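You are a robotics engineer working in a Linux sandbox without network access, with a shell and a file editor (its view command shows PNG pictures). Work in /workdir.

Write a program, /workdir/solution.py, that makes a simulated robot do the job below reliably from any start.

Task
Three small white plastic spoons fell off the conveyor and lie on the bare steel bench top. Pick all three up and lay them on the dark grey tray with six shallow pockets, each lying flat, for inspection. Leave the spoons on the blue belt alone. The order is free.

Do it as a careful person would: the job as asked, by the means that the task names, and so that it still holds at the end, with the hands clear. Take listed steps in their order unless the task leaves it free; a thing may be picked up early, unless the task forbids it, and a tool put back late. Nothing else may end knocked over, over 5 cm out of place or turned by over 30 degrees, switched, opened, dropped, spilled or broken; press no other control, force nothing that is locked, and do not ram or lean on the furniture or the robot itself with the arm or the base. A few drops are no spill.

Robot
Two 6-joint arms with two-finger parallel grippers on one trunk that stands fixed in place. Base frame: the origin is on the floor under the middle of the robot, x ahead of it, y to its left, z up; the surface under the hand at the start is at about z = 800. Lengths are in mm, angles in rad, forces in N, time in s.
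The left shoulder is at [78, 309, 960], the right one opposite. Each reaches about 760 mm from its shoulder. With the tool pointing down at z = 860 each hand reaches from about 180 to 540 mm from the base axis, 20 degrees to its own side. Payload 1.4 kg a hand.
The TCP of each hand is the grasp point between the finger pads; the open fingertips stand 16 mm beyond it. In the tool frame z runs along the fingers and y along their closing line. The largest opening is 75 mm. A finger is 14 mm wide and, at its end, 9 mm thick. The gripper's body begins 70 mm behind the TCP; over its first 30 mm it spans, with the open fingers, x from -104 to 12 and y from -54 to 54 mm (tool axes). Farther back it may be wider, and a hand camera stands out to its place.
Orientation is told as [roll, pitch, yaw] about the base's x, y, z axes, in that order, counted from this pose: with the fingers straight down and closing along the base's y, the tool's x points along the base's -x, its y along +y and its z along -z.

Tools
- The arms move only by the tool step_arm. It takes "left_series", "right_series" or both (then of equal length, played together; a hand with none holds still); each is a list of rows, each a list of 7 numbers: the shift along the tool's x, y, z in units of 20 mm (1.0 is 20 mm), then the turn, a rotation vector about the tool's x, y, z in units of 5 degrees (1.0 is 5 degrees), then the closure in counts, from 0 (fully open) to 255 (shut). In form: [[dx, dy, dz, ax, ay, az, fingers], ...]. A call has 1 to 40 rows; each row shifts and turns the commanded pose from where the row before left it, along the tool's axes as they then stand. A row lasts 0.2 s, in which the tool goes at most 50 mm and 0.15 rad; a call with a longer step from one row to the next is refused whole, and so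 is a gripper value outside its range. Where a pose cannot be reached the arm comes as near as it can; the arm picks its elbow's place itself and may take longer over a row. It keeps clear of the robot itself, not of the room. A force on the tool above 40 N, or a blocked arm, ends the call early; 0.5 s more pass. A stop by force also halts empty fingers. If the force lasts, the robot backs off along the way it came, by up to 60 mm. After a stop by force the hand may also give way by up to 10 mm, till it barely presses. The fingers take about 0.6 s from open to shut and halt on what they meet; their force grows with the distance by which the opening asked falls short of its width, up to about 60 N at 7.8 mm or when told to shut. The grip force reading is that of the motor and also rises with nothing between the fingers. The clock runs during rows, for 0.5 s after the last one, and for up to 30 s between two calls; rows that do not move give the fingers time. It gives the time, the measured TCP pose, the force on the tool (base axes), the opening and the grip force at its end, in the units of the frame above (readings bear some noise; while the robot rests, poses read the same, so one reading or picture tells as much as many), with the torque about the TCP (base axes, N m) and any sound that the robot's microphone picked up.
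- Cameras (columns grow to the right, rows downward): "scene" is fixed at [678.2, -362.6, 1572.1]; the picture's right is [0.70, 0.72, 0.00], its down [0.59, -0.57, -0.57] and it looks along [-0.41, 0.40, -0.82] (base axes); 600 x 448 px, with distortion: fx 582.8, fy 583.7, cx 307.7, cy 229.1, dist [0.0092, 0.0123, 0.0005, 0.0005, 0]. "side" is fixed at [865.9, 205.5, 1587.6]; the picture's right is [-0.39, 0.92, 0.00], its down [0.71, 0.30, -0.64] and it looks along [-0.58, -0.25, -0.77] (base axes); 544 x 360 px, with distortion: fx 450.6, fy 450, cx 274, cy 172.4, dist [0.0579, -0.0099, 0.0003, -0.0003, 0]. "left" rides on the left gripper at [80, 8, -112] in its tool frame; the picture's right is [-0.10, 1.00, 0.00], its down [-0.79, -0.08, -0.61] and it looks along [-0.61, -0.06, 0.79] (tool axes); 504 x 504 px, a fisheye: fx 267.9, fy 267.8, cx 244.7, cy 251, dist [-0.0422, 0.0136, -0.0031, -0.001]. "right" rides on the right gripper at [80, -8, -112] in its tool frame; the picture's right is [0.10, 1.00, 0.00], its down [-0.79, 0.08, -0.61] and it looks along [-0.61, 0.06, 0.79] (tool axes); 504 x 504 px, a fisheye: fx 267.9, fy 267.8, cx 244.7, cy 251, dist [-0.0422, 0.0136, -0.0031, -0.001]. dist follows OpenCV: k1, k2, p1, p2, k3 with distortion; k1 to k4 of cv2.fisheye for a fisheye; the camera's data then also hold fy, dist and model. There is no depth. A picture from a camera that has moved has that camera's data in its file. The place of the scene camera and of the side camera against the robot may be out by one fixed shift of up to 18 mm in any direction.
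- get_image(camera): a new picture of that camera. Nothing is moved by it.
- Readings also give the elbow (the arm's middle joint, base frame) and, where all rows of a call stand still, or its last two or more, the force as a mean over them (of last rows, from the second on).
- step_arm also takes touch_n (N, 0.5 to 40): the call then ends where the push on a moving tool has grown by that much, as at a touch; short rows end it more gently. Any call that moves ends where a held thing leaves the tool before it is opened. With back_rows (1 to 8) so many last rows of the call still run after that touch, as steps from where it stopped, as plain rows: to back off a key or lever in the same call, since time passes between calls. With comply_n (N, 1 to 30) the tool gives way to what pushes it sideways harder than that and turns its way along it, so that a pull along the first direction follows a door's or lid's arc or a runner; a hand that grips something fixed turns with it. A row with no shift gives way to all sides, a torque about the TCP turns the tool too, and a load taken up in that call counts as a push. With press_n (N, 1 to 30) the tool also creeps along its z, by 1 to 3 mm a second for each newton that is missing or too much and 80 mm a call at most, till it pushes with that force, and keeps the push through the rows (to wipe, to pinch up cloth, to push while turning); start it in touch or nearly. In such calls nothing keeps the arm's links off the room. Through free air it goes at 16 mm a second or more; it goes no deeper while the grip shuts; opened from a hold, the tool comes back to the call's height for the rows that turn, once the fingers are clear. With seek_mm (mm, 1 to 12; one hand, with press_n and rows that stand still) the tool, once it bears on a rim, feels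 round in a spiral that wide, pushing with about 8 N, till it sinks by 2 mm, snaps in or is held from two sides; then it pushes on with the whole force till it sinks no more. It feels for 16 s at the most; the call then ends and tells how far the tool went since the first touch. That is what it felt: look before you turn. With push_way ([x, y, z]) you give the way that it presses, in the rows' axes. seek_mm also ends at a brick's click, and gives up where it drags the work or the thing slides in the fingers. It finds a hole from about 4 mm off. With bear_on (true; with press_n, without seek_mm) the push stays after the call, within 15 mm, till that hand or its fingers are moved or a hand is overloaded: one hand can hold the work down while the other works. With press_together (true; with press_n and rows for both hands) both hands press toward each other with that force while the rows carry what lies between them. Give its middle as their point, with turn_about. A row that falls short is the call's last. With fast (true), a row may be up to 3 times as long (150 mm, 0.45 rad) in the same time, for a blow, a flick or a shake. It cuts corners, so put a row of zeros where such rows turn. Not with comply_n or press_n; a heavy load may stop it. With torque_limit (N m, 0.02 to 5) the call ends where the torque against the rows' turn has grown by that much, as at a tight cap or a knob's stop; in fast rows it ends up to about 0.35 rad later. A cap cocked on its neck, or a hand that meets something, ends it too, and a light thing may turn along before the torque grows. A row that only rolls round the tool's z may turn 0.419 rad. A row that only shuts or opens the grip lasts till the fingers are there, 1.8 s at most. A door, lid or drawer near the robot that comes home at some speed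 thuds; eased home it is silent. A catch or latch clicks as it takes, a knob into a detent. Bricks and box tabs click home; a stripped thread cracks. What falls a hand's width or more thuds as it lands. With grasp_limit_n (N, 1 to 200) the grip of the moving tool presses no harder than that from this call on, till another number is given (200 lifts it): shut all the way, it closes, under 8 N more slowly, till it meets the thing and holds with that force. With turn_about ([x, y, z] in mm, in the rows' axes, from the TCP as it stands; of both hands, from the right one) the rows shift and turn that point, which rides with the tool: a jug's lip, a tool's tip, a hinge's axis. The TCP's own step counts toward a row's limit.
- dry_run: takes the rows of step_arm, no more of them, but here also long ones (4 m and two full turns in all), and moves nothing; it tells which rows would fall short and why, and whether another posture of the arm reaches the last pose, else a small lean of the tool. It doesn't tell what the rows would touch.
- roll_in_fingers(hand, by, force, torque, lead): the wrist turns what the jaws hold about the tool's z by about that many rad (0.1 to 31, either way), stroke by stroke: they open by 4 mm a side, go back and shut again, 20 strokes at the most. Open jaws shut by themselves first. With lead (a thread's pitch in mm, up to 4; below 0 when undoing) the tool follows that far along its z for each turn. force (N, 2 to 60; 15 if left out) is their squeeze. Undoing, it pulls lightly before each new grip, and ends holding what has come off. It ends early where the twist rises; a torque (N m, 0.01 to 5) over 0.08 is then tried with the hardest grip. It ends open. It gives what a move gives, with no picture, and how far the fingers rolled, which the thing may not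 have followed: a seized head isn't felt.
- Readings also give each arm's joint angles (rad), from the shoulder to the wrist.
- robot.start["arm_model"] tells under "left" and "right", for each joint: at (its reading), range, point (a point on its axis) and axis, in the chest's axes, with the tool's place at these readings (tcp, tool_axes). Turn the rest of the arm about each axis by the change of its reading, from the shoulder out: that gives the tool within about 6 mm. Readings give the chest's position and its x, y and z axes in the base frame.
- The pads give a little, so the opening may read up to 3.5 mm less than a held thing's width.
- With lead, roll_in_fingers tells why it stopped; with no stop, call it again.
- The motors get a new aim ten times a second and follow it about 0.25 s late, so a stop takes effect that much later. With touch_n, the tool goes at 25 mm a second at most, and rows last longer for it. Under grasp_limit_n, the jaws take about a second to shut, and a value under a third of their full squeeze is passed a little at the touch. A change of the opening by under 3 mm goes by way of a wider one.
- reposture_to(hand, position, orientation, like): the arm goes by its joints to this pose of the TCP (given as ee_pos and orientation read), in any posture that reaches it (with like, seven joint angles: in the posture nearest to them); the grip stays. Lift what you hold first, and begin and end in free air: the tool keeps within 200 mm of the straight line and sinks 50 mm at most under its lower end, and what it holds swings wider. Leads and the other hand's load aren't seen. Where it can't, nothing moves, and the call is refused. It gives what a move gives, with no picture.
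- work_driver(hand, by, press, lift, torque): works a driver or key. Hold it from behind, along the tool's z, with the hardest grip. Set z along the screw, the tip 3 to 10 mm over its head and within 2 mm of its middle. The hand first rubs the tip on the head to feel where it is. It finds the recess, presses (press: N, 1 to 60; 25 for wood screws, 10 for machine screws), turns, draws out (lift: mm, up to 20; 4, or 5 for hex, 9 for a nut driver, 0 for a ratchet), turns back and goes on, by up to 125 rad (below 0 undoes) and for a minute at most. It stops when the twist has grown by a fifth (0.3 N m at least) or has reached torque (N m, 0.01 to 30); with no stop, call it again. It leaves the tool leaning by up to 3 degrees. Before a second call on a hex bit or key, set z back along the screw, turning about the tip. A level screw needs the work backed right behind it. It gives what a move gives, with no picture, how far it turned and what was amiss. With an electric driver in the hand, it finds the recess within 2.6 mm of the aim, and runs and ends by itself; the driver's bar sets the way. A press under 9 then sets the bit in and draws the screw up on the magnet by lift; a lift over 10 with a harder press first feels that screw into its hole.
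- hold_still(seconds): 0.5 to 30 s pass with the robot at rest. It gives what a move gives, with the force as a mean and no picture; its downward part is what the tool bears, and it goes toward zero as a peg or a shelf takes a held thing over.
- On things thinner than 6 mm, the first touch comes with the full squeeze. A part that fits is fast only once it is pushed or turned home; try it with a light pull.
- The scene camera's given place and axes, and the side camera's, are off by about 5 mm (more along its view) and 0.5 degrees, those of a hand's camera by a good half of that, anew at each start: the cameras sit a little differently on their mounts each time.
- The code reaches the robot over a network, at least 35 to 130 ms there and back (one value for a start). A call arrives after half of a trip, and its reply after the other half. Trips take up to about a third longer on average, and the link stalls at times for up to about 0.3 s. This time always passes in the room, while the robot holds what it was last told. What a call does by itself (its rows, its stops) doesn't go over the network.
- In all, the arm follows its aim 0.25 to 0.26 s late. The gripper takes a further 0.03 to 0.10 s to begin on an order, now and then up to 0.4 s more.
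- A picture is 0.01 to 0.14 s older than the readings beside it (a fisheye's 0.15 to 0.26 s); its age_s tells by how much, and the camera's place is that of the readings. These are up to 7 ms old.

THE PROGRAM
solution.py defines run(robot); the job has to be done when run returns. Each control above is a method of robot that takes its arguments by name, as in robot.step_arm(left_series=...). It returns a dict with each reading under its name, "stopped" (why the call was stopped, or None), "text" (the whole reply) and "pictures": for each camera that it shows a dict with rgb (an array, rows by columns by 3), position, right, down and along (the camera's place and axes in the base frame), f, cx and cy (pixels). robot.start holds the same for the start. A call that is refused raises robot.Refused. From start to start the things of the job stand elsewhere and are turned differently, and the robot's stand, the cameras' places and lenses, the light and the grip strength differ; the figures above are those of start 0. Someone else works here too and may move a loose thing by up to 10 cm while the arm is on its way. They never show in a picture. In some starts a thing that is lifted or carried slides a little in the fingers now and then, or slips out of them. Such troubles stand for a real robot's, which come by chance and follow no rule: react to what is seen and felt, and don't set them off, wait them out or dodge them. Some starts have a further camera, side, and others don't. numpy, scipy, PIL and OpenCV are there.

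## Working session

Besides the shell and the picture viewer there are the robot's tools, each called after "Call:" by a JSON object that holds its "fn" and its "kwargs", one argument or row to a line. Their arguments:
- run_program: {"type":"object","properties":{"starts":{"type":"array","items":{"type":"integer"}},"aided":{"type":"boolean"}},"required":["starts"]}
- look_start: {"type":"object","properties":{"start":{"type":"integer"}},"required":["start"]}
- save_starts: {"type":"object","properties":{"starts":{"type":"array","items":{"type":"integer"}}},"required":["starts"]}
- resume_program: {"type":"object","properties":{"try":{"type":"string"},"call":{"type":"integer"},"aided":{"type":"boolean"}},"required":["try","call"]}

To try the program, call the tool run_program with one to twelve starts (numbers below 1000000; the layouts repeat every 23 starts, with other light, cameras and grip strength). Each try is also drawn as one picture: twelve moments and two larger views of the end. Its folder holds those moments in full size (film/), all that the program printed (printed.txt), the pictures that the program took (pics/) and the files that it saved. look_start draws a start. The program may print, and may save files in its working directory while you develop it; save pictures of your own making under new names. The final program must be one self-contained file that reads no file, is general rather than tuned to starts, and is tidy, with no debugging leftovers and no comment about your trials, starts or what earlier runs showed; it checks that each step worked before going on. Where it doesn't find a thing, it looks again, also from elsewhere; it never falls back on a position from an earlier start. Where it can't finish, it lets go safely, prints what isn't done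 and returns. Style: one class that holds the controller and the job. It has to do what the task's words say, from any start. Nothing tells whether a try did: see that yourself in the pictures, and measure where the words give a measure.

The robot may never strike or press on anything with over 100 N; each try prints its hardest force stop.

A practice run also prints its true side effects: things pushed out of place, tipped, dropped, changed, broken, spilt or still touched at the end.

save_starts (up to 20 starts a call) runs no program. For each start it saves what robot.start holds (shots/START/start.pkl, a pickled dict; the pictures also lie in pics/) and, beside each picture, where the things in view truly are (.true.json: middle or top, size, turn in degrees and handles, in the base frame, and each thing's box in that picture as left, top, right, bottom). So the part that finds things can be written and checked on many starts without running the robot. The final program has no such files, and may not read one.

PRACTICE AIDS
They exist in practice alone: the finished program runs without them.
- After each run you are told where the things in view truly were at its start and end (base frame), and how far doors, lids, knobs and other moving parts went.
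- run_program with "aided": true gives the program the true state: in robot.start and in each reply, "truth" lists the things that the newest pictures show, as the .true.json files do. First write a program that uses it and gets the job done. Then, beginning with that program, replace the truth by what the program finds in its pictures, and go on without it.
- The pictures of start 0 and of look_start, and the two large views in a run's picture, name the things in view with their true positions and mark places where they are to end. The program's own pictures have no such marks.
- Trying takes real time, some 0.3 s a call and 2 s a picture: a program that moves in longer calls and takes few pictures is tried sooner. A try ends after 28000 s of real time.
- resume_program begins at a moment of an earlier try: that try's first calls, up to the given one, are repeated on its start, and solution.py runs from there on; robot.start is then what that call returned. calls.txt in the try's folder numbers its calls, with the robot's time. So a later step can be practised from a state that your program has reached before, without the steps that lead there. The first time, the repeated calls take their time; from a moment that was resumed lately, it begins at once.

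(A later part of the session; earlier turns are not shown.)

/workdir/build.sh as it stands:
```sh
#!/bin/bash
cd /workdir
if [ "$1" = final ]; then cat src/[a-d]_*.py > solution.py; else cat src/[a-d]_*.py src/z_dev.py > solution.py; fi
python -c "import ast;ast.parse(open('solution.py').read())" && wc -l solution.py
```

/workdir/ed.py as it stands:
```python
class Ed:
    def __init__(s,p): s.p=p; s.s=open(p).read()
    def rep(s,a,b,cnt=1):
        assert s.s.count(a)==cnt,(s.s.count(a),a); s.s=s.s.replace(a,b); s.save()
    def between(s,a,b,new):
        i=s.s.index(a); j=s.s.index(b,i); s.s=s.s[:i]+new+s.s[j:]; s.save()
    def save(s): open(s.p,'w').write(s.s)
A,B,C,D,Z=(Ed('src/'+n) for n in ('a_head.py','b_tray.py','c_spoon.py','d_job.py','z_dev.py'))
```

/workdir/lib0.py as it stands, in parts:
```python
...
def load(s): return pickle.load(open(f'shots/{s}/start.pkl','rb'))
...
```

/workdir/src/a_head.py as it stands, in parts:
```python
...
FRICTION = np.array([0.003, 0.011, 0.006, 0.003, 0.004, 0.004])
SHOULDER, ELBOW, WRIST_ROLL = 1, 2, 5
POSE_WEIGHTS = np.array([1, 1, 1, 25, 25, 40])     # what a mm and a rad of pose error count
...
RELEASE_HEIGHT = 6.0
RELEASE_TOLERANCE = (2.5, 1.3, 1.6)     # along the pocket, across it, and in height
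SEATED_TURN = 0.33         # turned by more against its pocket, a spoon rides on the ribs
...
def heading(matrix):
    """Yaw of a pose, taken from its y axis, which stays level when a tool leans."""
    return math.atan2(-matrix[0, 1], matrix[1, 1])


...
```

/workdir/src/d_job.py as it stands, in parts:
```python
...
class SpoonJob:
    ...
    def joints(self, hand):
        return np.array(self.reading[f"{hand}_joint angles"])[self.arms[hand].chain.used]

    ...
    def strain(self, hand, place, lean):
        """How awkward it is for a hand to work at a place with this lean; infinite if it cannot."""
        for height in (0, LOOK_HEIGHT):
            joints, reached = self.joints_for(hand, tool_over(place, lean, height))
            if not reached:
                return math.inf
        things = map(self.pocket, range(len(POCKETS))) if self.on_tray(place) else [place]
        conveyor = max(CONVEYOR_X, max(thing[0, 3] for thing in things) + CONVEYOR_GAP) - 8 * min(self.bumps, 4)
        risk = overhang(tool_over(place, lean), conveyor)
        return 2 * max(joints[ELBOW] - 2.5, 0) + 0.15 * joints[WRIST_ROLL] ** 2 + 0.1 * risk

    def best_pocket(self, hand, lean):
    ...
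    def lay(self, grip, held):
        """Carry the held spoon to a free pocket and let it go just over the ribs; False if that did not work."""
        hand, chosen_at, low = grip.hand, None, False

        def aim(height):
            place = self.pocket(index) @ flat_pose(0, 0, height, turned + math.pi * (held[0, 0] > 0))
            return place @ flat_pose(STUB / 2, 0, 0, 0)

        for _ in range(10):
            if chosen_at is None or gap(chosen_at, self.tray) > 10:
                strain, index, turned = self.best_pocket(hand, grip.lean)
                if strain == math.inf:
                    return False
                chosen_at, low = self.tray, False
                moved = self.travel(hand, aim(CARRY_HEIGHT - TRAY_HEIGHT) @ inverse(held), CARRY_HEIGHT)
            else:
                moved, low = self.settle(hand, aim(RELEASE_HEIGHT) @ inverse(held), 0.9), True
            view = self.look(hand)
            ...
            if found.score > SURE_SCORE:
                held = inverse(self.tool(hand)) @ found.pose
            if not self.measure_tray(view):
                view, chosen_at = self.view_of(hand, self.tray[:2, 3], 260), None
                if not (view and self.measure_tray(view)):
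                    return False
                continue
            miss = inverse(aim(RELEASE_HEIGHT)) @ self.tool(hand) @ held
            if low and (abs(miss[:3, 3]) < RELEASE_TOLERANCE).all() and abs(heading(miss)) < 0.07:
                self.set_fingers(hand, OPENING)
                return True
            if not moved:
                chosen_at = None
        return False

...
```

```bash
cd /workdir && cat > t49.py <<'EOF'
import pickle,glob,numpy as np,sys
np.set_printoptions(precision=2,suppress=True,linewidth=200)
ok=[]
for r in sorted(sum((glob.glob('runs/'+p) for p in sys.argv[1:]),[])):
    try: L=pickle.load(open(r+'/log.pkl','rb'))
    except Exception: continue
    prev=-9
    for i,(t,o) in enumerate(L):
        if t!='drive' or not o['done']: continue
        miss=o['change']-o['got']; q=o['q']+o['got']; s=1 if o['hand']=='left' else -1
        if abs(miss).max()>0.045 and not o['k']:
            if o['n']>prev+1: print(r[5:],o['n'],o['hand'],'q',q,'miss',miss,o['t1'][:3,3].round(0),L[i-1][1][o['hand']+'_elbow'])
            prev=o['n']
        else: ok.append((*q,o['t1'][2,3],s))
ok=np.array(ok); print(len(ok))
for s in (1,-1):
    k=ok[ok[:,-1]==s]; print(s,k[:,0].min(),k[:,0].max()); print(k[np.argsort(-k[:,0])[:200:25]])
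EOF
python t49.py '01[3-6]*' '02[12]*'
```

```text
015_start33 247 right q [0.87 1.04 0.78 1.32 1.59 1.39] miss [ 0.   -0.02  0.05 -0.03 -0.01  0.  ] [355.  97. 847.] [218.9, -109.7, 1094.4]
015_start33 249 right q [0.87 1.04 0.73 1.39 1.6  1.39] miss [-0.    0.01 -0.06  0.03  0.   -0.  ] [352.  94. 859.] [218.9, -109.7, 1094.4]
015_start33 253 right q [0.88 1.07 0.53 1.52 1.6  1.35] miss [ 0.08 -0.43  0.51 -0.4  -0.02 -1.32] [355.  99. 898.] [218.1, -106.1, 1088.8]
015_start33 289 left q [ 0.39  0.56  1.58  1.02  1.58 -0.05] miss [ 0.01 -0.01 -0.02  0.05 -0.03  0.01] [393. 164. 863.] [208.6, 240.9, 1181.6]
015_start36 158 left q [0.77 0.7  1.33 0.96 1.6  0.41] miss [ 0.   -0.01 -0.04  0.06 -0.   -0.  ] [350.  17. 858.] [194.1, 167.3, 1162.9]
015_start42 222 left q [0.76 1.03 0.7  1.44 1.56 0.81] miss [ 0.   -0.02  0.06 -0.04  0.01  0.  ] [369. -50. 877.] [240.9, 130.9, 1094.7]
016_start30 107 right q [ 0.77  0.9   1.02  1.3   1.55 -0.63] miss [-0.01 -0.02 -0.01 -0.02  0.06 -0.01] [380. -10. 858.] [223.0, -142.4, 1121.3]
016_start30 115 left q [ 0.78  1.05  0.62  1.44  1.53 -0.21] miss [-0.   -0.02  0.06 -0.02  0.01 -0.  ] [399. -15. 883.] [238.5, 124.6, 1089.9]
016_start30 492 right q [0.59 0.52 1.66 1.06 1.61 0.67] miss [ 0.   -0.03 -0.   -0.03 -0.06  0.  ] [328. -86. 858.] [186.0, -217.4, 1190.6]
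016_start30 523 left q [0.89 0.91 0.86 1.34 1.53 0.72] miss [ 0.    0.02 -0.06  0.05 -0.   -0.  ] [328. -68. 889.] [204.1, 122.8, 1119.8]
016_start31 145 left q [0.71 0.32 1.93 0.86 1.64 0.59] miss [-0.   -0.01 -0.01  0.06 -0.03 -0.  ] [276.  93. 862.] [139.2, 232.5, 1209.8]
016_start31 199 right q [0.87 0.64 1.46 1.04 1.61 0.95] miss [ 0.   -0.04  0.   -0.05 -0.05  0.  ] [287.   6. 856.] [176.1, -167.7, 1170.5]
016_start31 234 right q [0.85 1.02 0.75 1.29 1.61 0.21] miss [ 0.   -0.   -0.02  0.05 -0.05 -0.  ] [363.  46. 862.] [221.2, -110.3, 1097.8]
016_start33 117 left q [ 0.7   0.44  1.76  0.98  1.52 -0.98] miss [ 0.   -0.01 -0.02  0.01  0.05  0.  ] [336.  99. 862.] [163.3, 213.0, 1197.4]
016_start33 237 left q [0.87 0.93 0.88 1.17 1.68 0.48] miss [ 0.   -0.02  0.05 -0.02  0.   -0.  ] [371. -84. 874.] [208.8, 124.7, 1114.5]
016_start36 212 right q [0.55 1.15 0.37 1.5  1.6  0.51] miss [ 0.   -0.03  0.06  0.   -0.   -0.  ] [460. -28. 897.] [285.8, -164.4, 1068.3]
021_start10 129 left q [ 0.45  0.47  1.77  0.95  2.03 -1.5 ] miss [ 0.02 -0.   -0.03  0.05  0.01 -0.  ] [436. 242. 888.] [188.9, 239.2, 1196.4]
021_start10 161 left q [ 0.46  0.47  1.78  0.95  2.03 -1.51] miss [ 0.01  0.01 -0.04  0.05  0.03  0.01] [434. 238. 887.] [187.5, 237.5, 1195.2]
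021_start13 64 right q [ 0.76  0.75  1.51  1.29  1.65 -0.15] miss [ 0.   -0.   -0.02  0.05 -0.    0.  ] [ 272. -115.  842.] [201.7, -162.8, 1153.9]
021_start13 119 right q [-0.1   0.35  2.15  0.35  1.97 -2.  ] miss [ 0.01 -0.01 -0.02  0.05  0.05  0.  ] [ 423. -436.  842.] [169.8, -306.5, 1207.6]
021_start13 148 right q [0.48 0.51 1.77 0.78 1.61 0.71] miss [ 0.   -0.02 -0.05  0.1   0.   -0.  ] [ 357. -114.  831.] [192.4, -233.2, 1190.8]
021_start13 183 right q [ 0.95  1.02  0.46  1.46  1.6  -0.05] miss [-0.   -0.02  0.05 -0.03 -0.   -0.  ] [338.  90. 932.] [202.0, -104.0, 1096.6]
021_start13 207 right q [ 0.95  1.04  0.43  1.47  1.6  -0.05] miss [-0.   -0.04  0.08 -0.04 -0.    0.  ] [338.  92. 929.] [204.2, -97.4, 1089.7]
021_start13 243 right q [ 0.95  1.02  0.47  1.46  1.6  -0.05] miss [-0.   -0.02  0.06 -0.04 -0.01  0.  ] [337.  89. 931.] [202.1, -100.9, 1099.3]
021_start17 56 left q [ 0.71  0.75  1.31  1.43  1.81 -0.54] miss [ 0.01  0.01 -0.03  0.05 -0.    0.01] [343. 142. 889.] [212.4, 171.5, 1152.7]
021_start17 72 left q [ 0.72  0.76  1.31  1.43  1.81 -0.53] miss [ 0.    0.01 -0.04  0.05 -0.    0.  ] [340. 140. 886.] [213.6, 166.2, 1150.6]
021_start17 92 left q [ 0.71  0.76  1.32  1.43  1.81 -0.53] miss [ 0.    0.   -0.05  0.06 -0.    0.  ] [340. 142. 885.] [214.1, 171.4, 1153.2]
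021_start17 135 left q [ 0.72  0.81  1.46  1.2   1.78 -0.54] miss [ 0.   -0.03 -0.05  0.1   0.    0.  ] [335. 138. 825.] [217.7, 163.3, 1142.8]
021_start17 163 right q [-0.47  0.17  2.38  0.76  1.22  0.87] miss [-0.01 -0.   -0.03  0.07 -0.01  0.  ] [ 261. -303.  841.] [119.8, -330.2, 1219.8]
021_start17 191 right q [ 0.81  0.5   1.97  0.96  1.83 -0.64] miss [ 0.   -0.02 -0.04  0.09 -0.    0.  ] [ 274. -177.  833.] [158.7, -197.1, 1193.0]
021_start3 89 right q [ 0.47  0.42  2.08  0.83  1.89 -0.79] miss [ 0.01 -0.02 -0.04  0.08  0.01 -0.  ] [ 312. -274.  833.] [173.0, -243.0, 1199.3]
021_start3 123 right q [-0.05  0.41  2.14  0.85  1.57 -0.09] miss [ 0.01 -0.03 -0.07  0.15  0.06  0.01] [ 256. -316.  822.] [182.9, -304.6, 1202.5]
021_start3 208 right q [-0.3   0.46  2.04  0.67  1.2   1.12] miss [-0.01 -0.03 -0.04  0.12 -0.04 -0.  ] [ 375. -299.  827.] [191.8, -337.4, 1199.6]
021_start3 393 left q [0.41 0.6  1.65 0.88 1.53 0.55] miss [-0.   -0.02 -0.05  0.1   0.01  0.  ] [378. 125. 829.] [217.3, 230.3, 1177.7]
021_start3 416 left q [0.71 1.15 0.36 1.53 1.54 0.76] miss [-0.    0.03 -0.05  0.03 -0.    0.  ] [403. -57. 899.] [257.7, 131.6, 1069.0]
021_start3 418 left q [0.71 1.16 0.38 1.53 1.54 0.76] miss [-0.    0.02 -0.06  0.03 -0.    0.  ] [400. -55. 891.] [258.4, 130.3, 1066.3]
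021_start3 421 left q [0.71 1.16 0.39 1.52 1.54 0.76] miss [-0.    0.03 -0.07  0.04 -0.   -0.  ] [400. -55. 890.] [256.2, 129.7, 1067.0]
021_start3 450 right q [-0.2   0.53  1.76  0.73  1.58  0.16] miss [-0.   -0.04 -0.04  0.08  0.02 -0.  ] [ 401. -366.  828.] [210.7, -331.5, 1186.2]
022_start47 83 left q [1.16 1.04 0.67 1.16 1.8  0.7 ] miss [-0.    0.03 -0.06  0.03  0.01  0.  ] [ 284. -180.  875.] [155.9, 71.9, 1092.6]
022_start47 92 left q [1.16 1.1  0.66 1.12 1.8  0.72] miss [ 0.    0.08 -0.34  0.26  0.    0.  ] [ 287. -184.  851.] [162.7, 65.8, 1079.4]
022_start51 190 left q [0.25 0.83 1.1  1.26 1.58 1.85] miss [-0.   -0.03  0.05 -0.01 -0.01  0.01] [509. 139. 872.] [269.5, 247.1, 1138.9]
022_start51 211 left q [0.24 0.81 1.32 1.04 1.57 1.84] miss [-0.   -0.03 -0.05  0.1  -0.01 -0.01] [499. 143. 825.] [263.9, 251.2, 1142.0]
4191
1 -0.26 1.237
[[  1.24   0.46   1.53   1.04   1.57   0.05 908.61   1.  ]
 [  1.22   0.99   0.92   1.13   1.58  -0.99 833.25   1.  ]
 [  1.04   0.79   1.33   0.88   1.52  -0.13 822.54   1.  ]
 [  1.     0.98   0.86   1.29   1.56  -0.13 859.63   1.  ]
 [  0.96   0.91   1.08   1.21   1.57  -2.05 839.77   1.  ]
 [  0.93   0.95   0.99   1.12   1.57   0.06 837.22   1.  ]
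 [  0.91   0.98   1.05   0.7    1.56  -0.07 821.1    1.  ]
 [  0.9    0.74   1.03   1.08   1.8    0.8  922.5    1.  ]]
-1 -0.627 1.222
[[  1.22   1.     0.92   1.18   1.58  -0.3  831.67  -1.  ]
 [  1.12   0.92   1.06   1.06   1.54  -0.33 830.17  -1.  ]
 [  1.04   0.67   1.11   1.13   1.57  -0.08 927.64  -1.  ]
 [  0.98   0.98   0.6    1.39   1.52  -0.5  914.85  -1.  ]
 [  0.95   0.77   1.13   1.16   1.57   0.09 881.39  -1.  ]
 [  0.94   0.78   1.18   1.02   2.13   1.25 868.53  -1.  ]
 [  0.92   0.88   1.13   1.04   1.52  -1.12 832.29  -1.  ]
 [  0.91   0.92   0.72   1.43   1.58   0.61 915.64  -1.  ]]
```

```bash
cd /workdir && cat > e4.py <<'EOF'
from ed import *
A.rep('SHOULDER, ELBOW, WRIST_ROLL = 1, 2, 5','SWING, SHOULDER, ELBOW, WRIST_ROLL = 0, 1, 2, 5')
D.rep('''        return 2 * max(joints[ELBOW] - 2.5, 0) + 0.15 * joints[WRIST_ROLL] ** 2 + 0.1 * risk
''','''        folded = max(joints[ELBOW] - 2.5, 0)
        across_chest = max(joints[SWING] + joints[SHOULDER] - 1.95, 0)
        return 2 * folded + 6 * across_chest + 0.15 * joints[WRIST_ROLL] ** 2 + 0.1 * risk
''')
D.rep('''        for _ in range(10):
            if chosen_at is None''','''        for slack in np.linspace(1, 2, 10):     # a stiff arm may never stand quite right
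            if chosen_at is None''')
D.rep('''if low and (abs(miss[:3, 3]) < RELEASE_TOLERANCE).all() and abs(heading(miss)) < 0.07:''','''if low and (abs(np.r_[miss[:3, 3], heading(miss)]) < slack * RELEASE_TOLERANCE).all():''')
A.rep('''RELEASE_TOLERANCE = (2.5, 1.3, 1.6)     # along the pocket, across it, and in height''','''RELEASE_TOLERANCE = np.array([2.5, 1.3, 1.6, 0.07])     # along the pocket, across it, in height and in yaw''')
EOF
python e4.py && ./build.sh && python t40.py
```

```text
1263 solution.py
0 | l(543,150) L30 T-0 c1.6 cl79 >3 cl194 | r(377,-264) L0 T180 c0.1 cl157 >0 cl204 | r(397,-157) L0 T-0 c0.3 cl138 >4 cl159
1 | r(398,-184) L14 T180 c1.1 cl103 >5 cl95 | r(289,-182) L20 T180 c1.4 cl226 >4 cl102 | l(304,37) L0 T-0 c0.2 cl217 >3 cl76
2 | l(431,173) L14 T0 c0.8 cl54 >2 cl26 | r(467,-162) L0 T180 c0.6 cl26 >5 cl76 | r(345,-210) L7 T-0 c0.8 cl100 >4 cl79
3 | r(332,-270) L0 T180 c0.2 cl137 >2 cl68 | l(274,56) L0 T0 c0.1 cl185 >0 cl77 | r(267,-317) L0 T-0 c0.0 cl177 >1 cl72
4 | l(239,74) L0 T180 c0.2 cl202 >0 cl132 | r(387,-174) L0 T180 c0.1 cl57 >2 cl134 | r(348,-317) L0 T180 c0.1 cl92 >1 cl133
5 | l(465,235) L20 T180 c1.2 cl65 >1 cl58 | r(432,-94) L20 T-0 c1.1 cl78 >2 cl60 | l(297,9) L0 T180 c0.2 cl190 >3 cl95
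6 | r(417,-157) L7 T180 c0.6 cl75 >5 cl277 | r(493,-82) L7 T180 c0.6 cl47 >4 cl238 | l(377,164) L0 T180 c0.1 cl114 >2 cl279
7 | r(479,-241) L0 T0 c0.8 cl63 >0 cl114 | l(388,197) L7 T0 c0.6 cl122 >2 cl106 | r(281,-76) L0 T180 c0.4 cl253 >1 cl105
8 | l(411,86) L0 T180 c0.4 cl65 >2 cl271 | r(339,-263) L0 T180 c0.4 cl125 >1 cl212 | r(470,-62) L0 T-0 c0.3 cl25 >0 cl174
9 | r(457,-261) L0 T180 c0.6 cl123 >5 cl252 | l(395,233) L0 T180 c0.2 cl163 >4 cl216 | r(393,-319) L0 T-0 c0.2 cl158 >3 cl174
10 | r(343,-233) L0 T0 c0.3 cl196 >2 cl95 | r(358,-73) L0 T-0 c0.4 cl187 >5 cl167 | l(424,241) L0 T0 c0.3 cl131 >0 cl84
11 | r(323,-262) L0 T0 c0.4 cl193 >5 cl185 | l(415,225) L7 T0 c0.4 cl108 >2 cl130 | r(326,-153) L0 T-0 c0.2 cl157 >4 cl151
12 | l(505,177) L0 T180 c0.7 cl42 >5 cl83 | r(324,-101) L0 T0 c0.1 cl172 >3 cl85 | r(373,-225) L0 T180 c0.2 cl110 >0 cl158
13 | l(316,286) L0 T180 c0.3 cl231 >0 cl92 | r(343,-205) L0 T-0 c0.2 cl157 >2 cl122 | r(282,-124) L0 T180 c0.2 cl208 >1 cl107
14 | r(527,-97) L20 T-0 c1.6 cl60 >3 cl170 | r(392,-235) L0 T0 c0.4 cl144 >0 cl203 | l(338,206) L0 T180 c0.3 cl202 >2 cl161
15 | r(465,-194) L30 T-0 c2.2 cl61 >2 cl170 | r(332,-206) L0 T180 c0.3 cl150 >1 cl105 | l(337,111) L0 T-0 c0.2 cl145 >3 cl128
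16 | l(532,225) L25 T-0 c1.7 cl145 >2 cl120 | r(335,-133) L0 T180 c0.4 cl203 >0 cl69 | r(429,-293) L0 T180 c0.3 cl128 >1 cl73
17 | r(270,-301) L0 T180 c0.2 cl212 >5 cl171 | l(348,140) L0 T180 c0.1 cl114 >2 cl219 | r(286,-177) L0 T180 c0.1 cl195 >4 cl133
18 | r(502,-139) L30 T0 c1.8 cl29 >3 cl124 | l(401,225) L0 T180 c0.4 cl160 >2 cl129 | r(358,-241) L0 T180 c0.4 cl149 >0 cl143
19 | r(408,-48) L0 T0 c0.4 cl133 >0 cl125 | r(345,-242) L7 T180 c0.7 cl153 >1 cl130 | l(425,179) L0 T-0 c0.4 cl114 >2 cl115
20 | r(491,-191) L30 T-0 c1.7 cl43 >2 cl126 | l(568,137) L30 T180 c1.7 cl54 >0 cl125 | r(360,-281) L0 T180 c0.3 cl122 >5 cl145
21 | r(492,-250) L25 T-0 c1.4 cl42 >0 cl232 | l(359,168) L0 T180 c0.5 cl193 >1 cl195 | r(386,-270) L0 T-0 c0.1 cl98 >2 cl153
22 | l(461,127) L25 T180 c1.4 cl17 >0 cl120 | r(321,-257) L0 T180 c0.3 cl112 >5 cl213 | r(394,-226) L0 T180 c0.3 cl38 >4 cl189
```

```bash
cd /workdir && ./build.sh final && python - <<'EOF'
import re,ast
s=open('solution.py').read(); t=ast.parse(s)
names=set()
for n in ast.walk(t):
    if isinstance(n,ast.FunctionDef): names.add(n.name)
for n in t.body:
    if isinstance(n,ast.Assign):
        for x in ast.walk(n.targets[0]):
            if isinstance(x,ast.Name): names.add(x.id)
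print([n for n in sorted(names) if len(re.findall(r'\b'+n+r'\b',s))<2])
print([i+1 for i,l in enumerate(s.split('\n')) if len(l)>120])
EOF
python -m pyflakes solution.py 2>&1 | head
```

```text
1193 solution.py
['__init__']
[]
python3.13: No module named pyflakes
```

Call:
{"fn": "run_program", "kwargs": {
  "starts": [104,105,106,107,108,109,110,111,112,113,114,116]
}}

```text
start 104: the program ran to its end; ended at 248 s after 164 calls; force stops 0; side effects: none; picture: runs/023_start104/film.png
truly, at the start (base frame, mm): plastic spoon middle [502.0, 173.0, 803.0], turned 58.0 degrees; sample tray middle [373.0, 40.0, 805.0], turned -2.0 degrees; plastic spoon middle [321.0, -105.0, 803.0], turned 56.0 degrees; plastic spoon middle [378.0, -223.0, 803.0], turned -161.0 degrees; tare key middle [503.0, 507.0, 836.0], slid to -0.0 (shut 0.0, open 2.0); sample cup middle [516.0, 400.0, 828.0], turned -90.0 degrees; bench scale middle [571.0, 550.0, 821.0], turned -90.0 degrees; tub lid middle [641.0, 405.0, 856.0], turned -90.0 degrees; batch tub middle [641.0, 405.0, 829.0], turned -90.0 degrees; batch card middle [521.0, 725.0, 801.0], turned -86.0 degrees; scrap cup middle [575.0, -385.0, 828.0], turned -90.0 degrees; catch tray middle [654.0, -71.0, 825.0], turned -90.0 degrees
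truly, at the end (base frame, mm): plastic spoon middle [411.0, 77.0, 808.0], turned 171.0 degrees; sample tray middle [373.0, 40.0, 805.0], turned -2.0 degrees; plastic spoon middle [335.0, 3.0, 808.0], turned -2.0 degrees; plastic spoon middle [335.0, 41.0, 808.0], turned 178.0 degrees; sample cup middle [516.0, 400.0, 828.0], turned -90.0 degrees; tare key middle [503.0, 507.0, 836.0], slid to -0.0 (shut 0.0, open 2.0); scrap cup middle [575.0, -385.0, 828.0], turned -90.0 degrees; start button middle [572.0, -505.0, 874.0], slid to -0.0 (shut 0.0, open 4.0); tub lid middle [641.0, 405.0, 856.0], turned -90.0 degrees; stop button middle [572.0, -575.0, 874.0], slid to -0.0 (shut 0.0, open 4.0); bench scale middle [571.0, 550.0, 821.0], turned -90.0 degrees; batch tub middle [641.0, 405.0, 829.0], turned -90.0 degrees
truly, parts that move: tare key slides from 0 (shut) to 2 (open) mm: -0 at the start, -0 to -0 on the way, -0 at the end; start button slides from 0 (shut) to 4 (open) mm: -0 at the start, -0 to -0 on the way, -0 at the end; stop button slides from 0 (shut) to 4 (open) mm: -0 at the start, -0 to -0 on the way, -0 at the end; speed dial turns from 0 (shut) to 120 (open) degrees: 0 at the start, 0 to 0 on the way, 0 at the end; measuring wheel turns from 0 (shut) to 360 (open) degrees: -0 at the start, -0 to -0 on the way, -0 at the end; encoder arm turns from 0 (shut) to 100 (open) degrees: -0 at the start, -0 to -0 on the way, -0 at the end
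Done: all three spoons lie flat in pockets of the tray.

start 105: the program ran to its end; ended at 249 s after 177 calls; force stops 0; side effects: none; picture: runs/023_start105/film.png
truly, at the start (base frame, mm): plastic spoon middle [317.0, 291.0, 803.0], turned -99.0 degrees; sample tray middle [342.0, 67.0, 805.0], turned 157.0 degrees; plastic spoon middle [340.0, -209.0, 803.0], turned 59.0 degrees; plastic spoon middle [285.0, -120.0, 803.0], turned -132.0 degrees; sample cup middle [521.0, 400.0, 828.0], turned -90.0 degrees; scrap cup middle [575.0, -385.0, 828.0], turned -90.0 degrees; catch tray middle [654.0, -71.0, 825.0], turned -90.0 degrees; measuring wheel middle [715.0, 94.0, 932.0], turned to -0.0 degrees (shut 0.0, open 360.0); encoder arm middle [731.0, 131.0, 929.0], turned to -0.0 degrees (shut 0.0, open 100.0); tare key middle [508.0, 507.0, 836.0], slid to -0.0 (shut 0.0, open 2.0); tub lid middle [646.0, 405.0, 856.0], turned -90.0 degrees
truly, at the end (base frame, mm): plastic spoon middle [391.0, 88.0, 808.0], turned 157.0 degrees; sample tray middle [342.0, 67.0, 805.0], turned 157.0 degrees; plastic spoon middle [360.0, 18.0, 808.0], turned -24.0 degrees; plastic spoon middle [377.0, 51.0, 808.0], turned 158.0 degrees; sample cup middle [521.0, 400.0, 828.0], turned -90.0 degrees; tare key middle [508.0, 507.0, 836.0], slid to -0.0 (shut 0.0, open 2.0); scrap cup middle [575.0, -385.0, 828.0], turned -90.0 degrees; start button middle [572.0, -505.0, 874.0], slid to -0.0 (shut 0.0, open 4.0); tub lid middle [646.0, 405.0, 856.0], turned -90.0 degrees; stop button middle [572.0, -575.0, 874.0], slid to -0.0 (shut 0.0, open 4.0); bench scale middle [576.0, 550.0, 821.0], turned -90.0 degrees; batch tub middle [646.0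, 405.0, 829.0], turned -90.0 degrees
truly, parts that move: measuring wheel turns from 0 (shut) to 360 (open) degrees: -0 at the start, -0 to -0 on the way, -0 at the end; encoder arm turns from 0 (shut) to 100 (open) degrees: -0 at the start, -0 to -0 on the way, -0 at the end; tare key slides from 0 (shut) to 2 (open) mm: -0 at the start, -0 to -0 on the way, -0 at the end; start button slides from 0 (shut) to 4 (open) mm: -0 at the start, -0 to -0 on the way, -0 at the end; stop button slides from 0 (shut) to 4 (open) mm: -0 at the start, -0 to -0 on the way, -0 at the end; speed dial turns from 0 (shut) to 120 (open) degrees: 0 at the start, 0 to 0 on the way, 0 at the end
Done: all three spoons lie flat in pockets of the tray.

start 106: the program ran to its end; ended at 233 s after 155 calls; force stops 0; side effects: none; picture: runs/023_start106/film.png
truly, at the start (base frame, mm): plastic spoon middle [341.0, 210.0, 803.0], turned -131.0 degrees; sample tray middle [381.0, -8.0, 805.0], turned -33.0 degrees; plastic spoon middle [528.0, -102.0, 803.0], turned 105.0 degrees; plastic spoon middle [387.0, -236.0, 803.0], turned 12.0 degrees; sample cup middle [567.0, 350.0, 828.0], turned -90.0 degrees; tare key middle [554.0, 457.0, 836.0], slid to -0.0 (shut 0.0, open 2.0); catch tray middle [704.0, -121.0, 825.0], turned -90.0 degrees
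truly, at the end (base frame, mm): plastic spoon middle [371.0, 43.0, 808.0], turned 146.0 degrees; sample tray middle [381.0, -8.0, 805.0], turned -33.0 degrees; plastic spoon middle [391.0, -59.0, 808.0], turned 147.0 degrees; plastic spoon middle [407.0, -28.0, 808.0], turned -36.0 degrees; sample cup middle [567.0, 350.0, 828.0], turned -90.0 degrees; tare key middle [554.0, 457.0, 836.0], slid to -0.0 (shut 0.0, open 2.0); scrap cup middle [625.0, -435.0, 828.0], turned -90.0 degrees; bench scale middle [622.0, 500.0, 821.0], turned -90.0 degrees; start button middle [622.0, -555.0, 874.0], slid to -0.0 (shut 0.0, open 4.0)
truly, parts that move: tare key slides from 0 (shut) to 2 (open) mm: -0 at the start, -0 to -0 on the way, -0 at the end; start button slides from 0 (shut) to 4 (open) mm: -0 at the start, -0 to -0 on the way, -0 at the end; encoder arm turns from 0 (shut) to 100 (open) degrees: -0 at the start, -0 to -0 on the way, -0 at the end; measuring wheel turns from 0 (shut) to 360 (open) degrees: -0 at the start, -0 to -0 on the way, -0 at the end; speed dial turns from 0 (shut) to 120 (open) degrees: 0 at the start, 0 to 0 on the way, 0 at the end
Done: all three spoons lie flat in pockets of the tray.

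start 107: the program ran to its end; ended at 222 s after 151 calls; force stops 0; side effects: none; picture: runs/023_start107/film.png
truly, at the start (base frame, mm): plastic spoon middle [332.0, 113.0, 803.0], turned -24.0 degrees; sample tray middle [357.0, -36.0, 805.0], turned 135.0 degrees; plastic spoon middle [461.0, -191.0, 803.0], turned -39.0 degrees; plastic spoon middle [337.0, -204.0, 803.0], turned -159.0 degrees; sample cup middle [523.0, 350.0, 828.0], turned -90.0 degrees; scrap cup middle [575.0, -435.0, 828.0], turned -90.0 degrees; catch tray middle [654.0, -121.0, 825.0], turned -90.0 degrees
truly, at the end (base frame, mm): plastic spoon middle [331.0, -11.0, 808.0], turned -46.0 degrees; sample tray middle [357.0, -36.0, 805.0], turned 135.0 degrees; plastic spoon middle [358.0, 17.0, 808.0], turned 137.0 degrees; plastic spoon middle [304.0, -34.0, 808.0], turned -41.0 degrees; sample cup middle [523.0, 350.0, 828.0], turned -90.0 degrees; tare key middle [510.0, 457.0, 836.0], slid to -0.0 (shut 0.0, open 2.0); scrap cup middle [575.0, -435.0, 828.0], turned -90.0 degrees; start button middle [572.0, -555.0, 874.0], slid to -0.0 (shut 0.0, open 4.0); bench scale middle [578.0, 500.0, 821.0], turned -90.0 degrees; tub lid middle [648.0, 355.0, 856.0], turned -90.0 degrees; batch tub middle [648.0, 355.0, 829.0], turned -90.0 degrees; stop button middle [572.0, -625.0, 874.0], slid to -0.0 (shut 0.0, open 4.0)
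truly, parts that move: start button slides from 0 (shut) to 4 (open) mm: -0 at the start, -0 to -0 on the way, -0 at the end; tare key slides from 0 (shut) to 2 (open) mm: -0 at the start, -0 to -0 on the way, -0 at the end; encoder arm turns from 0 (shut) to 100 (open) degrees: -0 at the start, -0 to -0 on the way, -0 at the end; measuring wheel turns from 0 (shut) to 360 (open) degrees: -0 at the start, -0 to -0 on the way, -0 at the end; speed dial turns from 0 (shut) to 120 (open) degrees: 0 at the start, 0 to 0 on the way, 0 at the end; stop button slides from 0 (shut) to 4 (open) mm: -0 at the start, -0 to -0 on the way, -0 at the end
Done: all three spoons lie flat in pockets of the tray.

start 108: the program ran to its end; ended at 448 s after 303 calls; force stops 0; side effects: none; picture: runs/023_start108/film.png
truly, at the start (base frame, mm): plastic spoon middle [527.0, 224.0, 803.0], turned 16.0 degrees; sample tray middle [503.0, -108.0, 805.0], turned 6.0 degrees; plastic spoon middle [431.0, -288.0, 803.0], turned -114.0 degrees; plastic spoon middle [338.0, -137.0, 803.0], turned 134.0 degrees; tare key middle [587.0, 407.0, 836.0], slid to -0.0 (shut 0.0, open 2.0); sample cup middle [600.0, 300.0, 828.0], turned -90.0 degrees; bench scale middle [655.0, 450.0, 821.0], turned -90.0 degrees; batch card middle [605.0, 625.0, 801.0], turned -86.0 degrees; scrap cup middle [625.0, -485.0, 828.0], turned -90.0 degrees
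truly, at the end (base frame, mm): plastic spoon middle [465.0, -74.0, 808.0], turned -175.0 degrees; sample tray middle [503.0, -109.0, 805.0], turned 6.0 degrees; plastic spoon middle [468.0, -114.0, 808.0], turned -174.0 degrees; plastic spoon middle [472.0, -150.0, 808.0], turned -175.0 degrees; tare key middle [587.0, 407.0, 836.0], slid to -0.0 (shut 0.0, open 2.0); sample cup middle [600.0, 300.0, 828.0], turned -90.0 degrees; scrap cup middle [625.0, -485.0, 828.0], turned -90.0 degrees
truly, parts that move: tare key slides from 0 (shut) to 2 (open) mm: -0 at the start, -0 to -0 on the way, -0 at the end; encoder arm turns from 0 (shut) to 100 (open) degrees: -0 at the start, -0 to -0 on the way, -0 at the end; measuring wheel turns from 0 (shut) to 360 (open) degrees: -0 at the start, -0 to -0 on the way, -0 at the end; start button slides from 0 (shut) to 4 (open) mm: -0 at the start, -0 to -0 on the way, -0 at the end; speed dial turns from 0 (shut) to 120 (open) degrees: 0 at the start, 0 to 0 on the way, 0 at the end; stop button slides from 0 (shut) to 4 (open) mm: -0 at the start, -0 to -0 on the way, -0 at the end
Done: all three spoons lie flat in pockets of the tray.

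start 109: the program ran to its end; ended at 239 s after 157 calls; force stops 0; side effects: none; picture: runs/023_start109/film.png
truly, at the start (base frame, mm): plastic spoon middle [350.0, 135.0, 803.0], turned 110.0 degrees; sample tray middle [323.0, -30.0, 805.0], turned 73.0 degrees; plastic spoon middle [271.0, -306.0, 803.0], turned 97.0 degrees; plastic spoon middle [287.0, -172.0, 803.0], turned -98.0 degrees; tare key middle [473.0, 407.0, 836.0], slid to -0.0 (shut 0.0, open 2.0); sample cup middle [486.0, 300.0, 828.0], turned -90.0 degrees; bench scale middle [541.0, 450.0, 821.0], turned -90.0 degrees; batch card middle [491.0, 625.0, 801.0], turned -86.0 degrees; tub lid middle [611.0, 305.0, 856.0], turned -90.0 degrees; batch tub middle [611.0, 305.0, 829.0], turned -90.0 degrees; scrap cup middle [525.0, -485.0, 828.0], turned -90.0 degrees; catch tray middle [604.0, -171.0, 825.0], turned -90.0 degrees; pre-inked stamp middle [601.0, 650.0, 838.0], turned -90.0 degrees; marker pen middle [651.0, 570.0, 809.0], turned -10.0 degrees; start button middle [522.0, -605.0, 874.0], slid to -0.0 (shut 0.0, open 4.0); scorched spoon middle [614.0, -506.0, 807.0], turned 86.0 degrees
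truly, at the end (base frame, mm): plastic spoon middle [275.0, -55.0, 808.0], turned 73.0 degrees; sample tray middle [323.0, -30.0, 805.0], turned 73.0 degrees; plastic spoon middle [295.0, 17.0, 808.0], turned -110.0 degrees; plastic spoon middle [333.0, 6.0, 808.0], turned -106.0 degrees; tare key middle [473.0, 407.0, 836.0], slid to -0.0 (shut 0.0, open 2.0); sample cup middle [486.0, 300.0, 828.0], turned -90.0 degrees; bench scale middle [541.0, 450.0, 821.0], turned -90.0 degrees; scrap cup middle [525.0, -485.0, 828.0], turned -90.0 degrees; tub lid middle [611.0, 305.0, 856.0], turned -90.0 degrees; batch tub middle [611.0, 305.0, 829.0], turned -90.0 degrees; start button middle [522.0, -605.0, 874.0], slid to -0.0 (shut 0.0, open 4.0); batch card middle [491.0, 625.0, 801.0], turned -86.0 degrees; catch tray middle [604.0, -171.0, 825.0], turned -90.0 degrees; scorched spoon middle [614.0, -506.0, 807.0], turned 86.0 degrees
truly, parts that move: tare key slides from 0 (shut) to 2 (open) mm: -0 at the start, -0 to -0 on the way, -0 at the end; start button slides from 0 (shut) to 4 (open) mm: -0 at the start, -0 to -0 on the way, -0 at the end; encoder arm turns from 0 (shut) to 100 (open) degrees: -0 at the start, -0 to -0 on the way, -0 at the end; measuring wheel turns from 0 (shut) to 360 (open) degrees: -0 at the start, -0 to -0 on the way, -0 at the end; pressure knob turns from 0 (shut) to 180 (open) degrees: 180 at the start, 180 to 180 on the way, 180 at the end; speed dial turns from 0 (shut) to 120 (open) degrees: 0 at the start, 0 to 0 on the way, 0 at the end; stop button slides from 0 (shut) to 4 (open) mm: -0 at the start, -0 to -0 on the way, -0 at the end
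Done: all three spoons lie flat in pockets of the tray.

start 110: the program ran to its end; ended at 249 s after 162 calls; force stops 0; side effects: none; picture: runs/023_start110/film.png
truly, at the start (base frame, mm): plastic spoon middle [403.0, 229.0, 803.0], turned -117.0 degrees; sample tray middle [387.0, -1.0, 805.0], turned -10.0 degrees; plastic spoon middle [497.0, -137.0, 803.0], turned -25.0 degrees; plastic spoon middle [360.0, -236.0, 803.0], turned -114.0 degrees; tare key middle [562.0, 434.0, 836.0], slid to -0.0 (shut 0.0, open 2.0); sample cup middle [575.0, 327.0, 828.0], turned -90.0 degrees; bench scale middle [630.0, 477.0, 821.0], turned -90.0 degrees; batch card middle [580.0, 652.0, 801.0], turned -86.0 degrees; catch tray middle [654.0, -171.0, 825.0], turned -90.0 degrees; tub lid middle [700.0, 332.0, 856.0], turned -90.0 degrees
truly, at the end (base frame, mm): plastic spoon middle [359.0, 42.0, 808.0], turned 170.0 degrees; sample tray middle [387.0, -1.0, 805.0], turned -10.0 degrees; plastic spoon middle [417.0, -45.0, 808.0], turned -8.0 degrees; plastic spoon middle [423.0, -7.0, 808.0], turned 170.0 degrees; tare key middle [562.0, 434.0, 836.0], slid to -0.0 (shut 0.0, open 2.0); sample cup middle [575.0, 327.0, 828.0], turned -90.0 degrees; scrap cup middle [575.0, -485.0, 828.0], turned -90.0 degrees; start button middle [572.0, -605.0, 874.0], slid to -0.0 (shut 0.0, open 4.0); bench scale middle [630.0, 477.0, 821.0], turned -90.0 degrees
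truly, parts that move: tare key slides from 0 (shut) to 2 (open) mm: -0 at the start, -0 to -0 on the way, -0 at the end; start button slides from 0 (shut) to 4 (open) mm: -0 at the start, -0 to -0 on the way, -0 at the end; encoder arm turns from 0 (shut) to 100 (open) degrees: -0 at the start, -0 to -0 on the way, -0 at the end; measuring wheel turns from 0 (shut) to 360 (open) degrees: -0 at the start, -0 to -0 on the way, -0 at the end
Done: all three spoons lie flat in pockets of the tray.

start 111: the program ran to its end; ended at 241 s after 158 calls; force stops 0; side effects: none; picture: runs/023_start111/film.png
truly, at the start (base frame, mm): plastic spoon middle [425.0, 184.0, 803.0], turned -87.0 degrees; sample tray middle [405.0, 70.0, 805.0], turned -7.0 degrees; plastic spoon middle [348.0, -238.0, 803.0], turned -129.0 degrees; plastic spoon middle [408.0, -53.0, 803.0], turned 88.0 degrees; tare key middle [485.0, 507.0, 836.0], slid to -0.0 (shut 0.0, open 2.0); sample cup middle [498.0, 400.0, 828.0], turned -90.0 degrees; bench scale middle [553.0, 550.0, 821.0], turned -90.0 degrees; scrap cup middle [575.0, -385.0, 828.0], turned -90.0 degrees; catch tray middle [654.0, -71.0, 825.0], turned -90.0 degrees; tub lid middle [623.0, 405.0, 856.0], turned -90.0 degrees; batch card middle [503.0, 725.0, 801.0], turned -86.0 degrees; batch tub middle [623.0, 405.0, 829.0], turned -90.0 degrees
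truly, at the end (base frame, mm): plastic spoon middle [374.0, 112.0, 808.0], turned -7.0 degrees; sample tray middle [405.0, 70.0, 805.0], turned -7.0 degrees; plastic spoon middle [370.0, 74.0, 808.0], turned 175.0 degrees; plastic spoon middle [364.0, 36.0, 808.0], turned -7.0 degrees; sample cup middle [498.0, 400.0, 828.0], turned -90.0 degrees; tare key middle [485.0, 507.0, 836.0], slid to -0.0 (shut 0.0, open 2.0); scrap cup middle [575.0, -385.0, 828.0], turned -90.0 degrees; start button middle [572.0, -505.0, 874.0], slid to -0.0 (shut 0.0, open 4.0); tub lid middle [623.0, 405.0, 856.0], turned -90.0 degrees; bench scale middle [553.0, 550.0, 821.0], turned -90.0 degrees; batch tub middle [623.0, 405.0, 829.0], turned -90.0 degrees; stop button middle [572.0, -575.0, 874.0], slid to -0.0 (shut 0.0, open 4.0); speed dial middle [645.0, -505.0, 883.0], turned to 0.0 degrees (shut 0.0, open 120.0)
truly, parts that move: tare key slides from 0 (shut) to 2 (open) mm: -0 at the start, -0 to -0 on the way, -0 at the end; start button slides from 0 (shut) to 4 (open) mm: -0 at the start, -0 to -0 on the way, -0 at the end; stop button slides from 0 (shut) to 4 (open) mm: -0 at the start, -0 to -0 on the way, -0 at the end; speed dial turns from 0 (shut) to 120 (open) degrees: 0 at the start, 0 to 0 on the way, 0 at the end; measuring wheel turns from 0 (shut) to 360 (open) degrees: -0 at the start, -0 to -0 on the way, -0 at the end; encoder arm turns from 0 (shut) to 100 (open) degrees: -0 at the start, -0 to -0 on the way, -0 at the end; direction switch turns from 0 (shut) to 60 (open) degrees: 0 at the start, 0 to 0 on the way, 0 at the end
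Done: all three spoons lie flat in pockets of the tray.

start 112: the program ran to its end; ended at 263 s after 174 calls; force stops 0; side effects: none; picture: runs/023_start112/film.png
truly, at the start (base frame, mm): plastic spoon middle [573.0, 139.0, 803.0], turned -156.0 degrees; sample tray middle [386.0, 27.0, 805.0], turned 179.0 degrees; plastic spoon middle [486.0, -189.0, 803.0], turned -20.0 degrees; plastic spoon middle [364.0, -284.0, 803.0], turned 148.0 degrees; tare key middle [562.0, 439.0, 836.0], slid to -0.0 (shut 0.0, open 2.0); sample cup middle [575.0, 332.0, 828.0], turned -90.0 degrees; catch tray middle [654.0, -171.0, 825.0], turned -90.0 degrees; bench scale middle [630.0, 482.0, 821.0], turned -90.0 degrees; scrap cup middle [575.0, -485.0, 828.0], turned -90.0 degrees; batch card middle [580.0, 657.0, 801.0], turned -86.0 degrees; measuring wheel middle [715.0, -6.0, 932.0], turned to -0.0 degrees (shut 0.0, open 360.0); plastic spoon middle [767.0, -159.0, 903.0], turned -125.0 degrees; tub lid middle [700.0, 337.0, 856.0], turned -90.0 degrees
truly, at the end (base frame, mm): plastic spoon middle [423.0, 66.0, 808.0], turned -179.0 degrees; sample tray middle [386.0, 27.0, 805.0], turned 179.0 degrees; plastic spoon middle [421.0, -12.0, 808.0], turned -1.0 degrees; plastic spoon middle [348.0, -10.0, 808.0], turned 179.0 degrees; tare key middle [562.0, 439.0, 836.0], slid to -0.0 (shut 0.0, open 2.0); sample cup middle [575.0, 332.0, 828.0], turned -90.0 degrees; scrap cup middle [575.0, -485.0, 828.0], turned -90.0 degrees; start button middle [572.0, -605.0, 874.0], slid to -0.0 (shut 0.0, open 4.0); bench scale middle [630.0, 482.0, 821.0], turned -90.0 degrees
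truly, parts that move: tare key slides from 0 (shut) to 2 (open) mm: -0 at the start, -0 to -0 on the way, -0 at the end; measuring wheel turns from 0 (shut) to 360 (open) degrees: -0 at the start, -0 to -0 on the way, -0 at the end; start button slides from 0 (shut) to 4 (open) mm: -0 at the start, -0 to -0 on the way, -0 at the end; encoder arm turns from 0 (shut) to 100 (open) degrees: -0 at the start, -0 to -0 on the way, -0 at the end; speed dial turns from 0 (shut) to 120 (open) degrees: 0 at the start, 0 to 0 on the way, 0 at the end; stop button slides from 0 (shut) to 4 (open) mm: -0 at the start, -0 to -0 on the way, -0 at the end
Done: all three spoons lie flat in pockets of the tray.

start 113: the program ran to its end; ended at 221 s after 150 calls; force stops 0; side effects: none; picture: runs/023_start113/film.png
truly, at the start (base frame, mm): plastic spoon middle [361.0, 173.0, 803.0], turned -115.0 degrees; sample tray middle [348.0, -52.0, 805.0], turned -92.0 degrees; plastic spoon middle [487.0, -250.0, 803.0], turned 5.0 degrees; plastic spoon middle [381.0, -271.0, 803.0], turned 16.0 degrees; tare key middle [512.0, 407.0, 836.0], slid to -0.0 (shut 0.0, open 2.0); sample cup middle [525.0, 300.0, 828.0], turned -90.0 degrees; bench scale middle [580.0, 450.0, 821.0], turned -90.0 degrees; batch card middle [530.0, 625.0, 801.0], turned -86.0 degrees; catch tray middle [654.0, -171.0, 825.0], turned -90.0 degrees; tub lid middle [650.0, 305.0, 856.0], turned -90.0 degrees; scrap cup middle [575.0, -485.0, 828.0], turned -90.0 degrees; batch tub middle [650.0, 305.0, 829.0], turned -90.0 degrees; measuring wheel middle [715.0, -6.0, 932.0], turned to -0.0 degrees (shut 0.0, open 360.0); plastic spoon middle [767.0, -159.0, 903.0], turned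 -125.0 degrees; pre-inked stamp middle [640.0, 650.0, 838.0], turned -90.0 degrees
truly, at the end (base frame, mm): plastic spoon middle [348.0, -18.0, 808.0], turned 88.0 degrees; sample tray middle [348.0, -52.0, 805.0], turned -92.0 degrees; plastic spoon middle [309.0, -11.0, 808.0], turned 94.0 degrees; plastic spoon middle [388.0, -16.0, 808.0], turned 90.0 degrees; tare key middle [512.0, 407.0, 836.0], slid to -0.0 (shut 0.0, open 2.0); sample cup middle [525.0, 300.0, 828.0], turned -90.0 degrees; bench scale middle [580.0, 450.0, 821.0], turned -90.0 degrees; scrap cup middle [575.0, -485.0, 828.0], turned -90.0 degrees; tub lid middle [650.0, 305.0, 856.0], turned -90.0 degrees; batch tub middle [650.0, 305.0, 829.0], turned -90.0 degrees; start button middle [572.0, -605.0, 874.0], slid to -0.0 (shut 0.0, open 4.0); batch card middle [530.0, 625.0, 801.0], turned -86.0 degrees
truly, parts that move: tare key slides from 0 (shut) to 2 (open) mm: -0 at the start, -0 to -0 on the way, -0 at the end; measuring wheel turns from 0 (shut) to 360 (open) degrees: -0 at the start, -0 to -0 on the way, -0 at the end; start button slides from 0 (shut) to 4 (open) mm: -0 at the start, -0 to -0 on the way, -0 at the end; encoder arm turns from 0 (shut) to 100 (open) degrees: -0 at the start, -0 to -0 on the way, -0 at the end; speed dial turns from 0 (shut) to 120 (open) degrees: 0 at the start, 0 to 0 on the way, 0 at the end
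Done: all three spoons lie flat in pockets of the tray.

start 114: the program ran to its end; ended at 442 s after 340 calls; force stops 0; side effects: none; picture: runs/023_start114/film.png
truly, at the start (base frame, mm): plastic spoon middle [466.0, 128.0, 803.0], turned -168.0 degrees; sample tray middle [295.0, 11.0, 805.0], turned 141.0 degrees; plastic spoon middle [399.0, -224.0, 803.0], turned -157.0 degrees; plastic spoon middle [325.0, -260.0, 803.0], turned 146.0 degrees; tare key middle [452.0, 457.0, 836.0], slid to -0.0 (shut 0.0, open 2.0); sample cup middle [465.0, 350.0, 828.0], turned -90.0 degrees; bench scale middle [520.0, 500.0, 821.0], turned -90.0 degrees; scrap cup middle [525.0, -435.0, 828.0], turned -90.0 degrees; tub lid middle [590.0, 355.0, 856.0], turned -90.0 degrees; batch tub middle [590.0, 355.0, 829.0], turned -90.0 degrees; batch card middle [470.0, 675.0, 801.0], turned -86.0 degrees; catch tray middle [604.0, -121.0, 825.0], turned -90.0 degrees; start button middle [522.0, -555.0, 874.0], slid to -0.0 (shut 0.0, open 4.0); scorched spoon middle [614.0, -456.0, 807.0], turned 86.0 degrees; inspection dish middle [645.0, -425.0, 808.0], turned -90.0 degrees; pre-inked stamp middle [580.0, 700.0, 838.0], turned -90.0 degrees
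truly, at the end (base frame, mm): plastic spoon middle [347.0, 17.0, 808.0], turned 139.0 degrees; sample tray middle [295.0, 11.0, 805.0], turned 141.0 degrees; plastic spoon middle [299.0, -42.0, 808.0], turned 141.0 degrees; plastic spoon middle [322.0, -11.0, 808.0], turned 141.0 degrees; sample cup middle [465.0, 350.0, 828.0], turned -90.0 degrees; tare key middle [452.0, 457.0, 836.0], slid to -0.0 (shut 0.0, open 2.0); scrap cup middle [525.0, -435.0, 828.0], turned -90.0 degrees; tub lid middle [590.0, 355.0, 856.0], turned -90.0 degrees; bench scale middle [520.0, 500.0, 821.0], turned -90.0 degrees; start button middle [522.0, -555.0, 874.0], slid to -0.0 (shut 0.0, open 4.0); batch tub middle [590.0, 355.0, 829.0], turned -90.0 degrees; stop button middle [522.0, -625.0, 874.0], slid to -0.0 (shut 0.0, open 4.0); speed dial middle [595.0, -555.0, 883.0], turned to 0.0 degrees (shut 0.0, open 120.0); scorched spoon middle [614.0, -456.0, 807.0], turned 86.0 degrees; inspection dish middle [645.0, -425.0, 808.0], turned -90.0 degrees; catch tray middle [604.0, -121.0, 825.0], turned -90.0 degrees
truly, parts that move: tare key slides from 0 (shut) to 2 (open) mm: -0 at the start, -0 to -0 on the way, -0 at the end; start button slides from 0 (shut) to 4 (open) mm: -0 at the start, -0 to -0 on the way, -0 at the end; stop button slides from 0 (shut) to 4 (open) mm: -0 at the start, -0 to -0 on the way, -0 at the end; speed dial turns from 0 (shut) to 120 (open) degrees: 0 at the start, 0 to 0 on the way, 0 at the end; encoder arm turns from 0 (shut) to 100 (open) degrees: -0 at the start, -0 to -0 on the way, -0 at the end; measuring wheel turns from 0 (shut) to 360 (open) degrees: -0 at the start, -0 to -0 on the way, -0 at the end
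Done: all three spoons lie flat in pockets of the tray.

start 116: the program ran to its end; ended at 282 s after 196 calls; force stops 0; side effects: none; picture: runs/023_start116/film.png
truly, at the start (base frame, mm): plastic spoon middle [303.0, 42.0, 803.0], turned -76.0 degrees; sample tray middle [457.0, 80.0, 805.0], turned 174.0 degrees; plastic spoon middle [402.0, -186.0, 803.0], turned 151.0 degrees; plastic spoon middle [294.0, -184.0, 803.0], turned 162.0 degrees; sample cup middle [560.0, 300.0, 828.0], turned -90.0 degrees; tare key middle [547.0, 407.0, 836.0], slid to -0.0 (shut 0.0, open 2.0); catch tray middle [654.0, -171.0, 825.0], turned -90.0 degrees; tub lid middle [685.0, 305.0, 856.0], turned -90.0 degrees; measuring wheel middle [715.0, -6.0, 932.0], turned to -0.0 degrees (shut 0.0, open 360.0); batch tub middle [685.0, 305.0, 829.0], turned -90.0 degrees; encoder arm middle [731.0, 31.0, 929.0], turned to -0.0 degrees (shut 0.0, open 100.0)
truly, at the end (base frame, mm): plastic spoon middle [423.0, 84.0, 808.0], turned -5.0 degrees; sample tray middle [457.0, 80.0, 805.0], turned 174.0 degrees; plastic spoon middle [418.0, 45.0, 808.0], turned 174.0 degrees; plastic spoon middle [425.0, 122.0, 808.0], turned -5.0 degrees; tare key middle [547.0, 407.0, 836.0], slid to -0.0 (shut 0.0, open 2.0); sample cup middle [560.0, 300.0, 828.0], turned -90.0 degrees; scrap cup middle [575.0, -485.0, 828.0], turned -90.0 degrees; bench scale middle [615.0, 450.0, 821.0], turned -90.0 degrees; start button middle [572.0, -605.0, 874.0], slid to -0.0 (shut 0.0, open 4.0)
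truly, parts that move: tare key slides from 0 (shut) to 2 (open) mm: -0 at the start, -0 to -0 on the way, -0 at the end; measuring wheel turns from 0 (shut) to 360 (open) degrees: -0 at the start, -0 to -0 on the way, -0 at the end; encoder arm turns from 0 (shut) to 100 (open) degrees: -0 at the start, -0 to -0 on the way, -0 at the end; start button slides from 0 (shut) to 4 (open) mm: -0 at the start, -0 to -0 on the way, -0 at the end
Done: all three spoons lie flat in pockets of the tray.
```

```bash
cd /workdir && cp solution.py good_023.py && rm -rf src_v4 && cp -r src src_v4 && ./build.sh
```

```text
1263 solution.py
```

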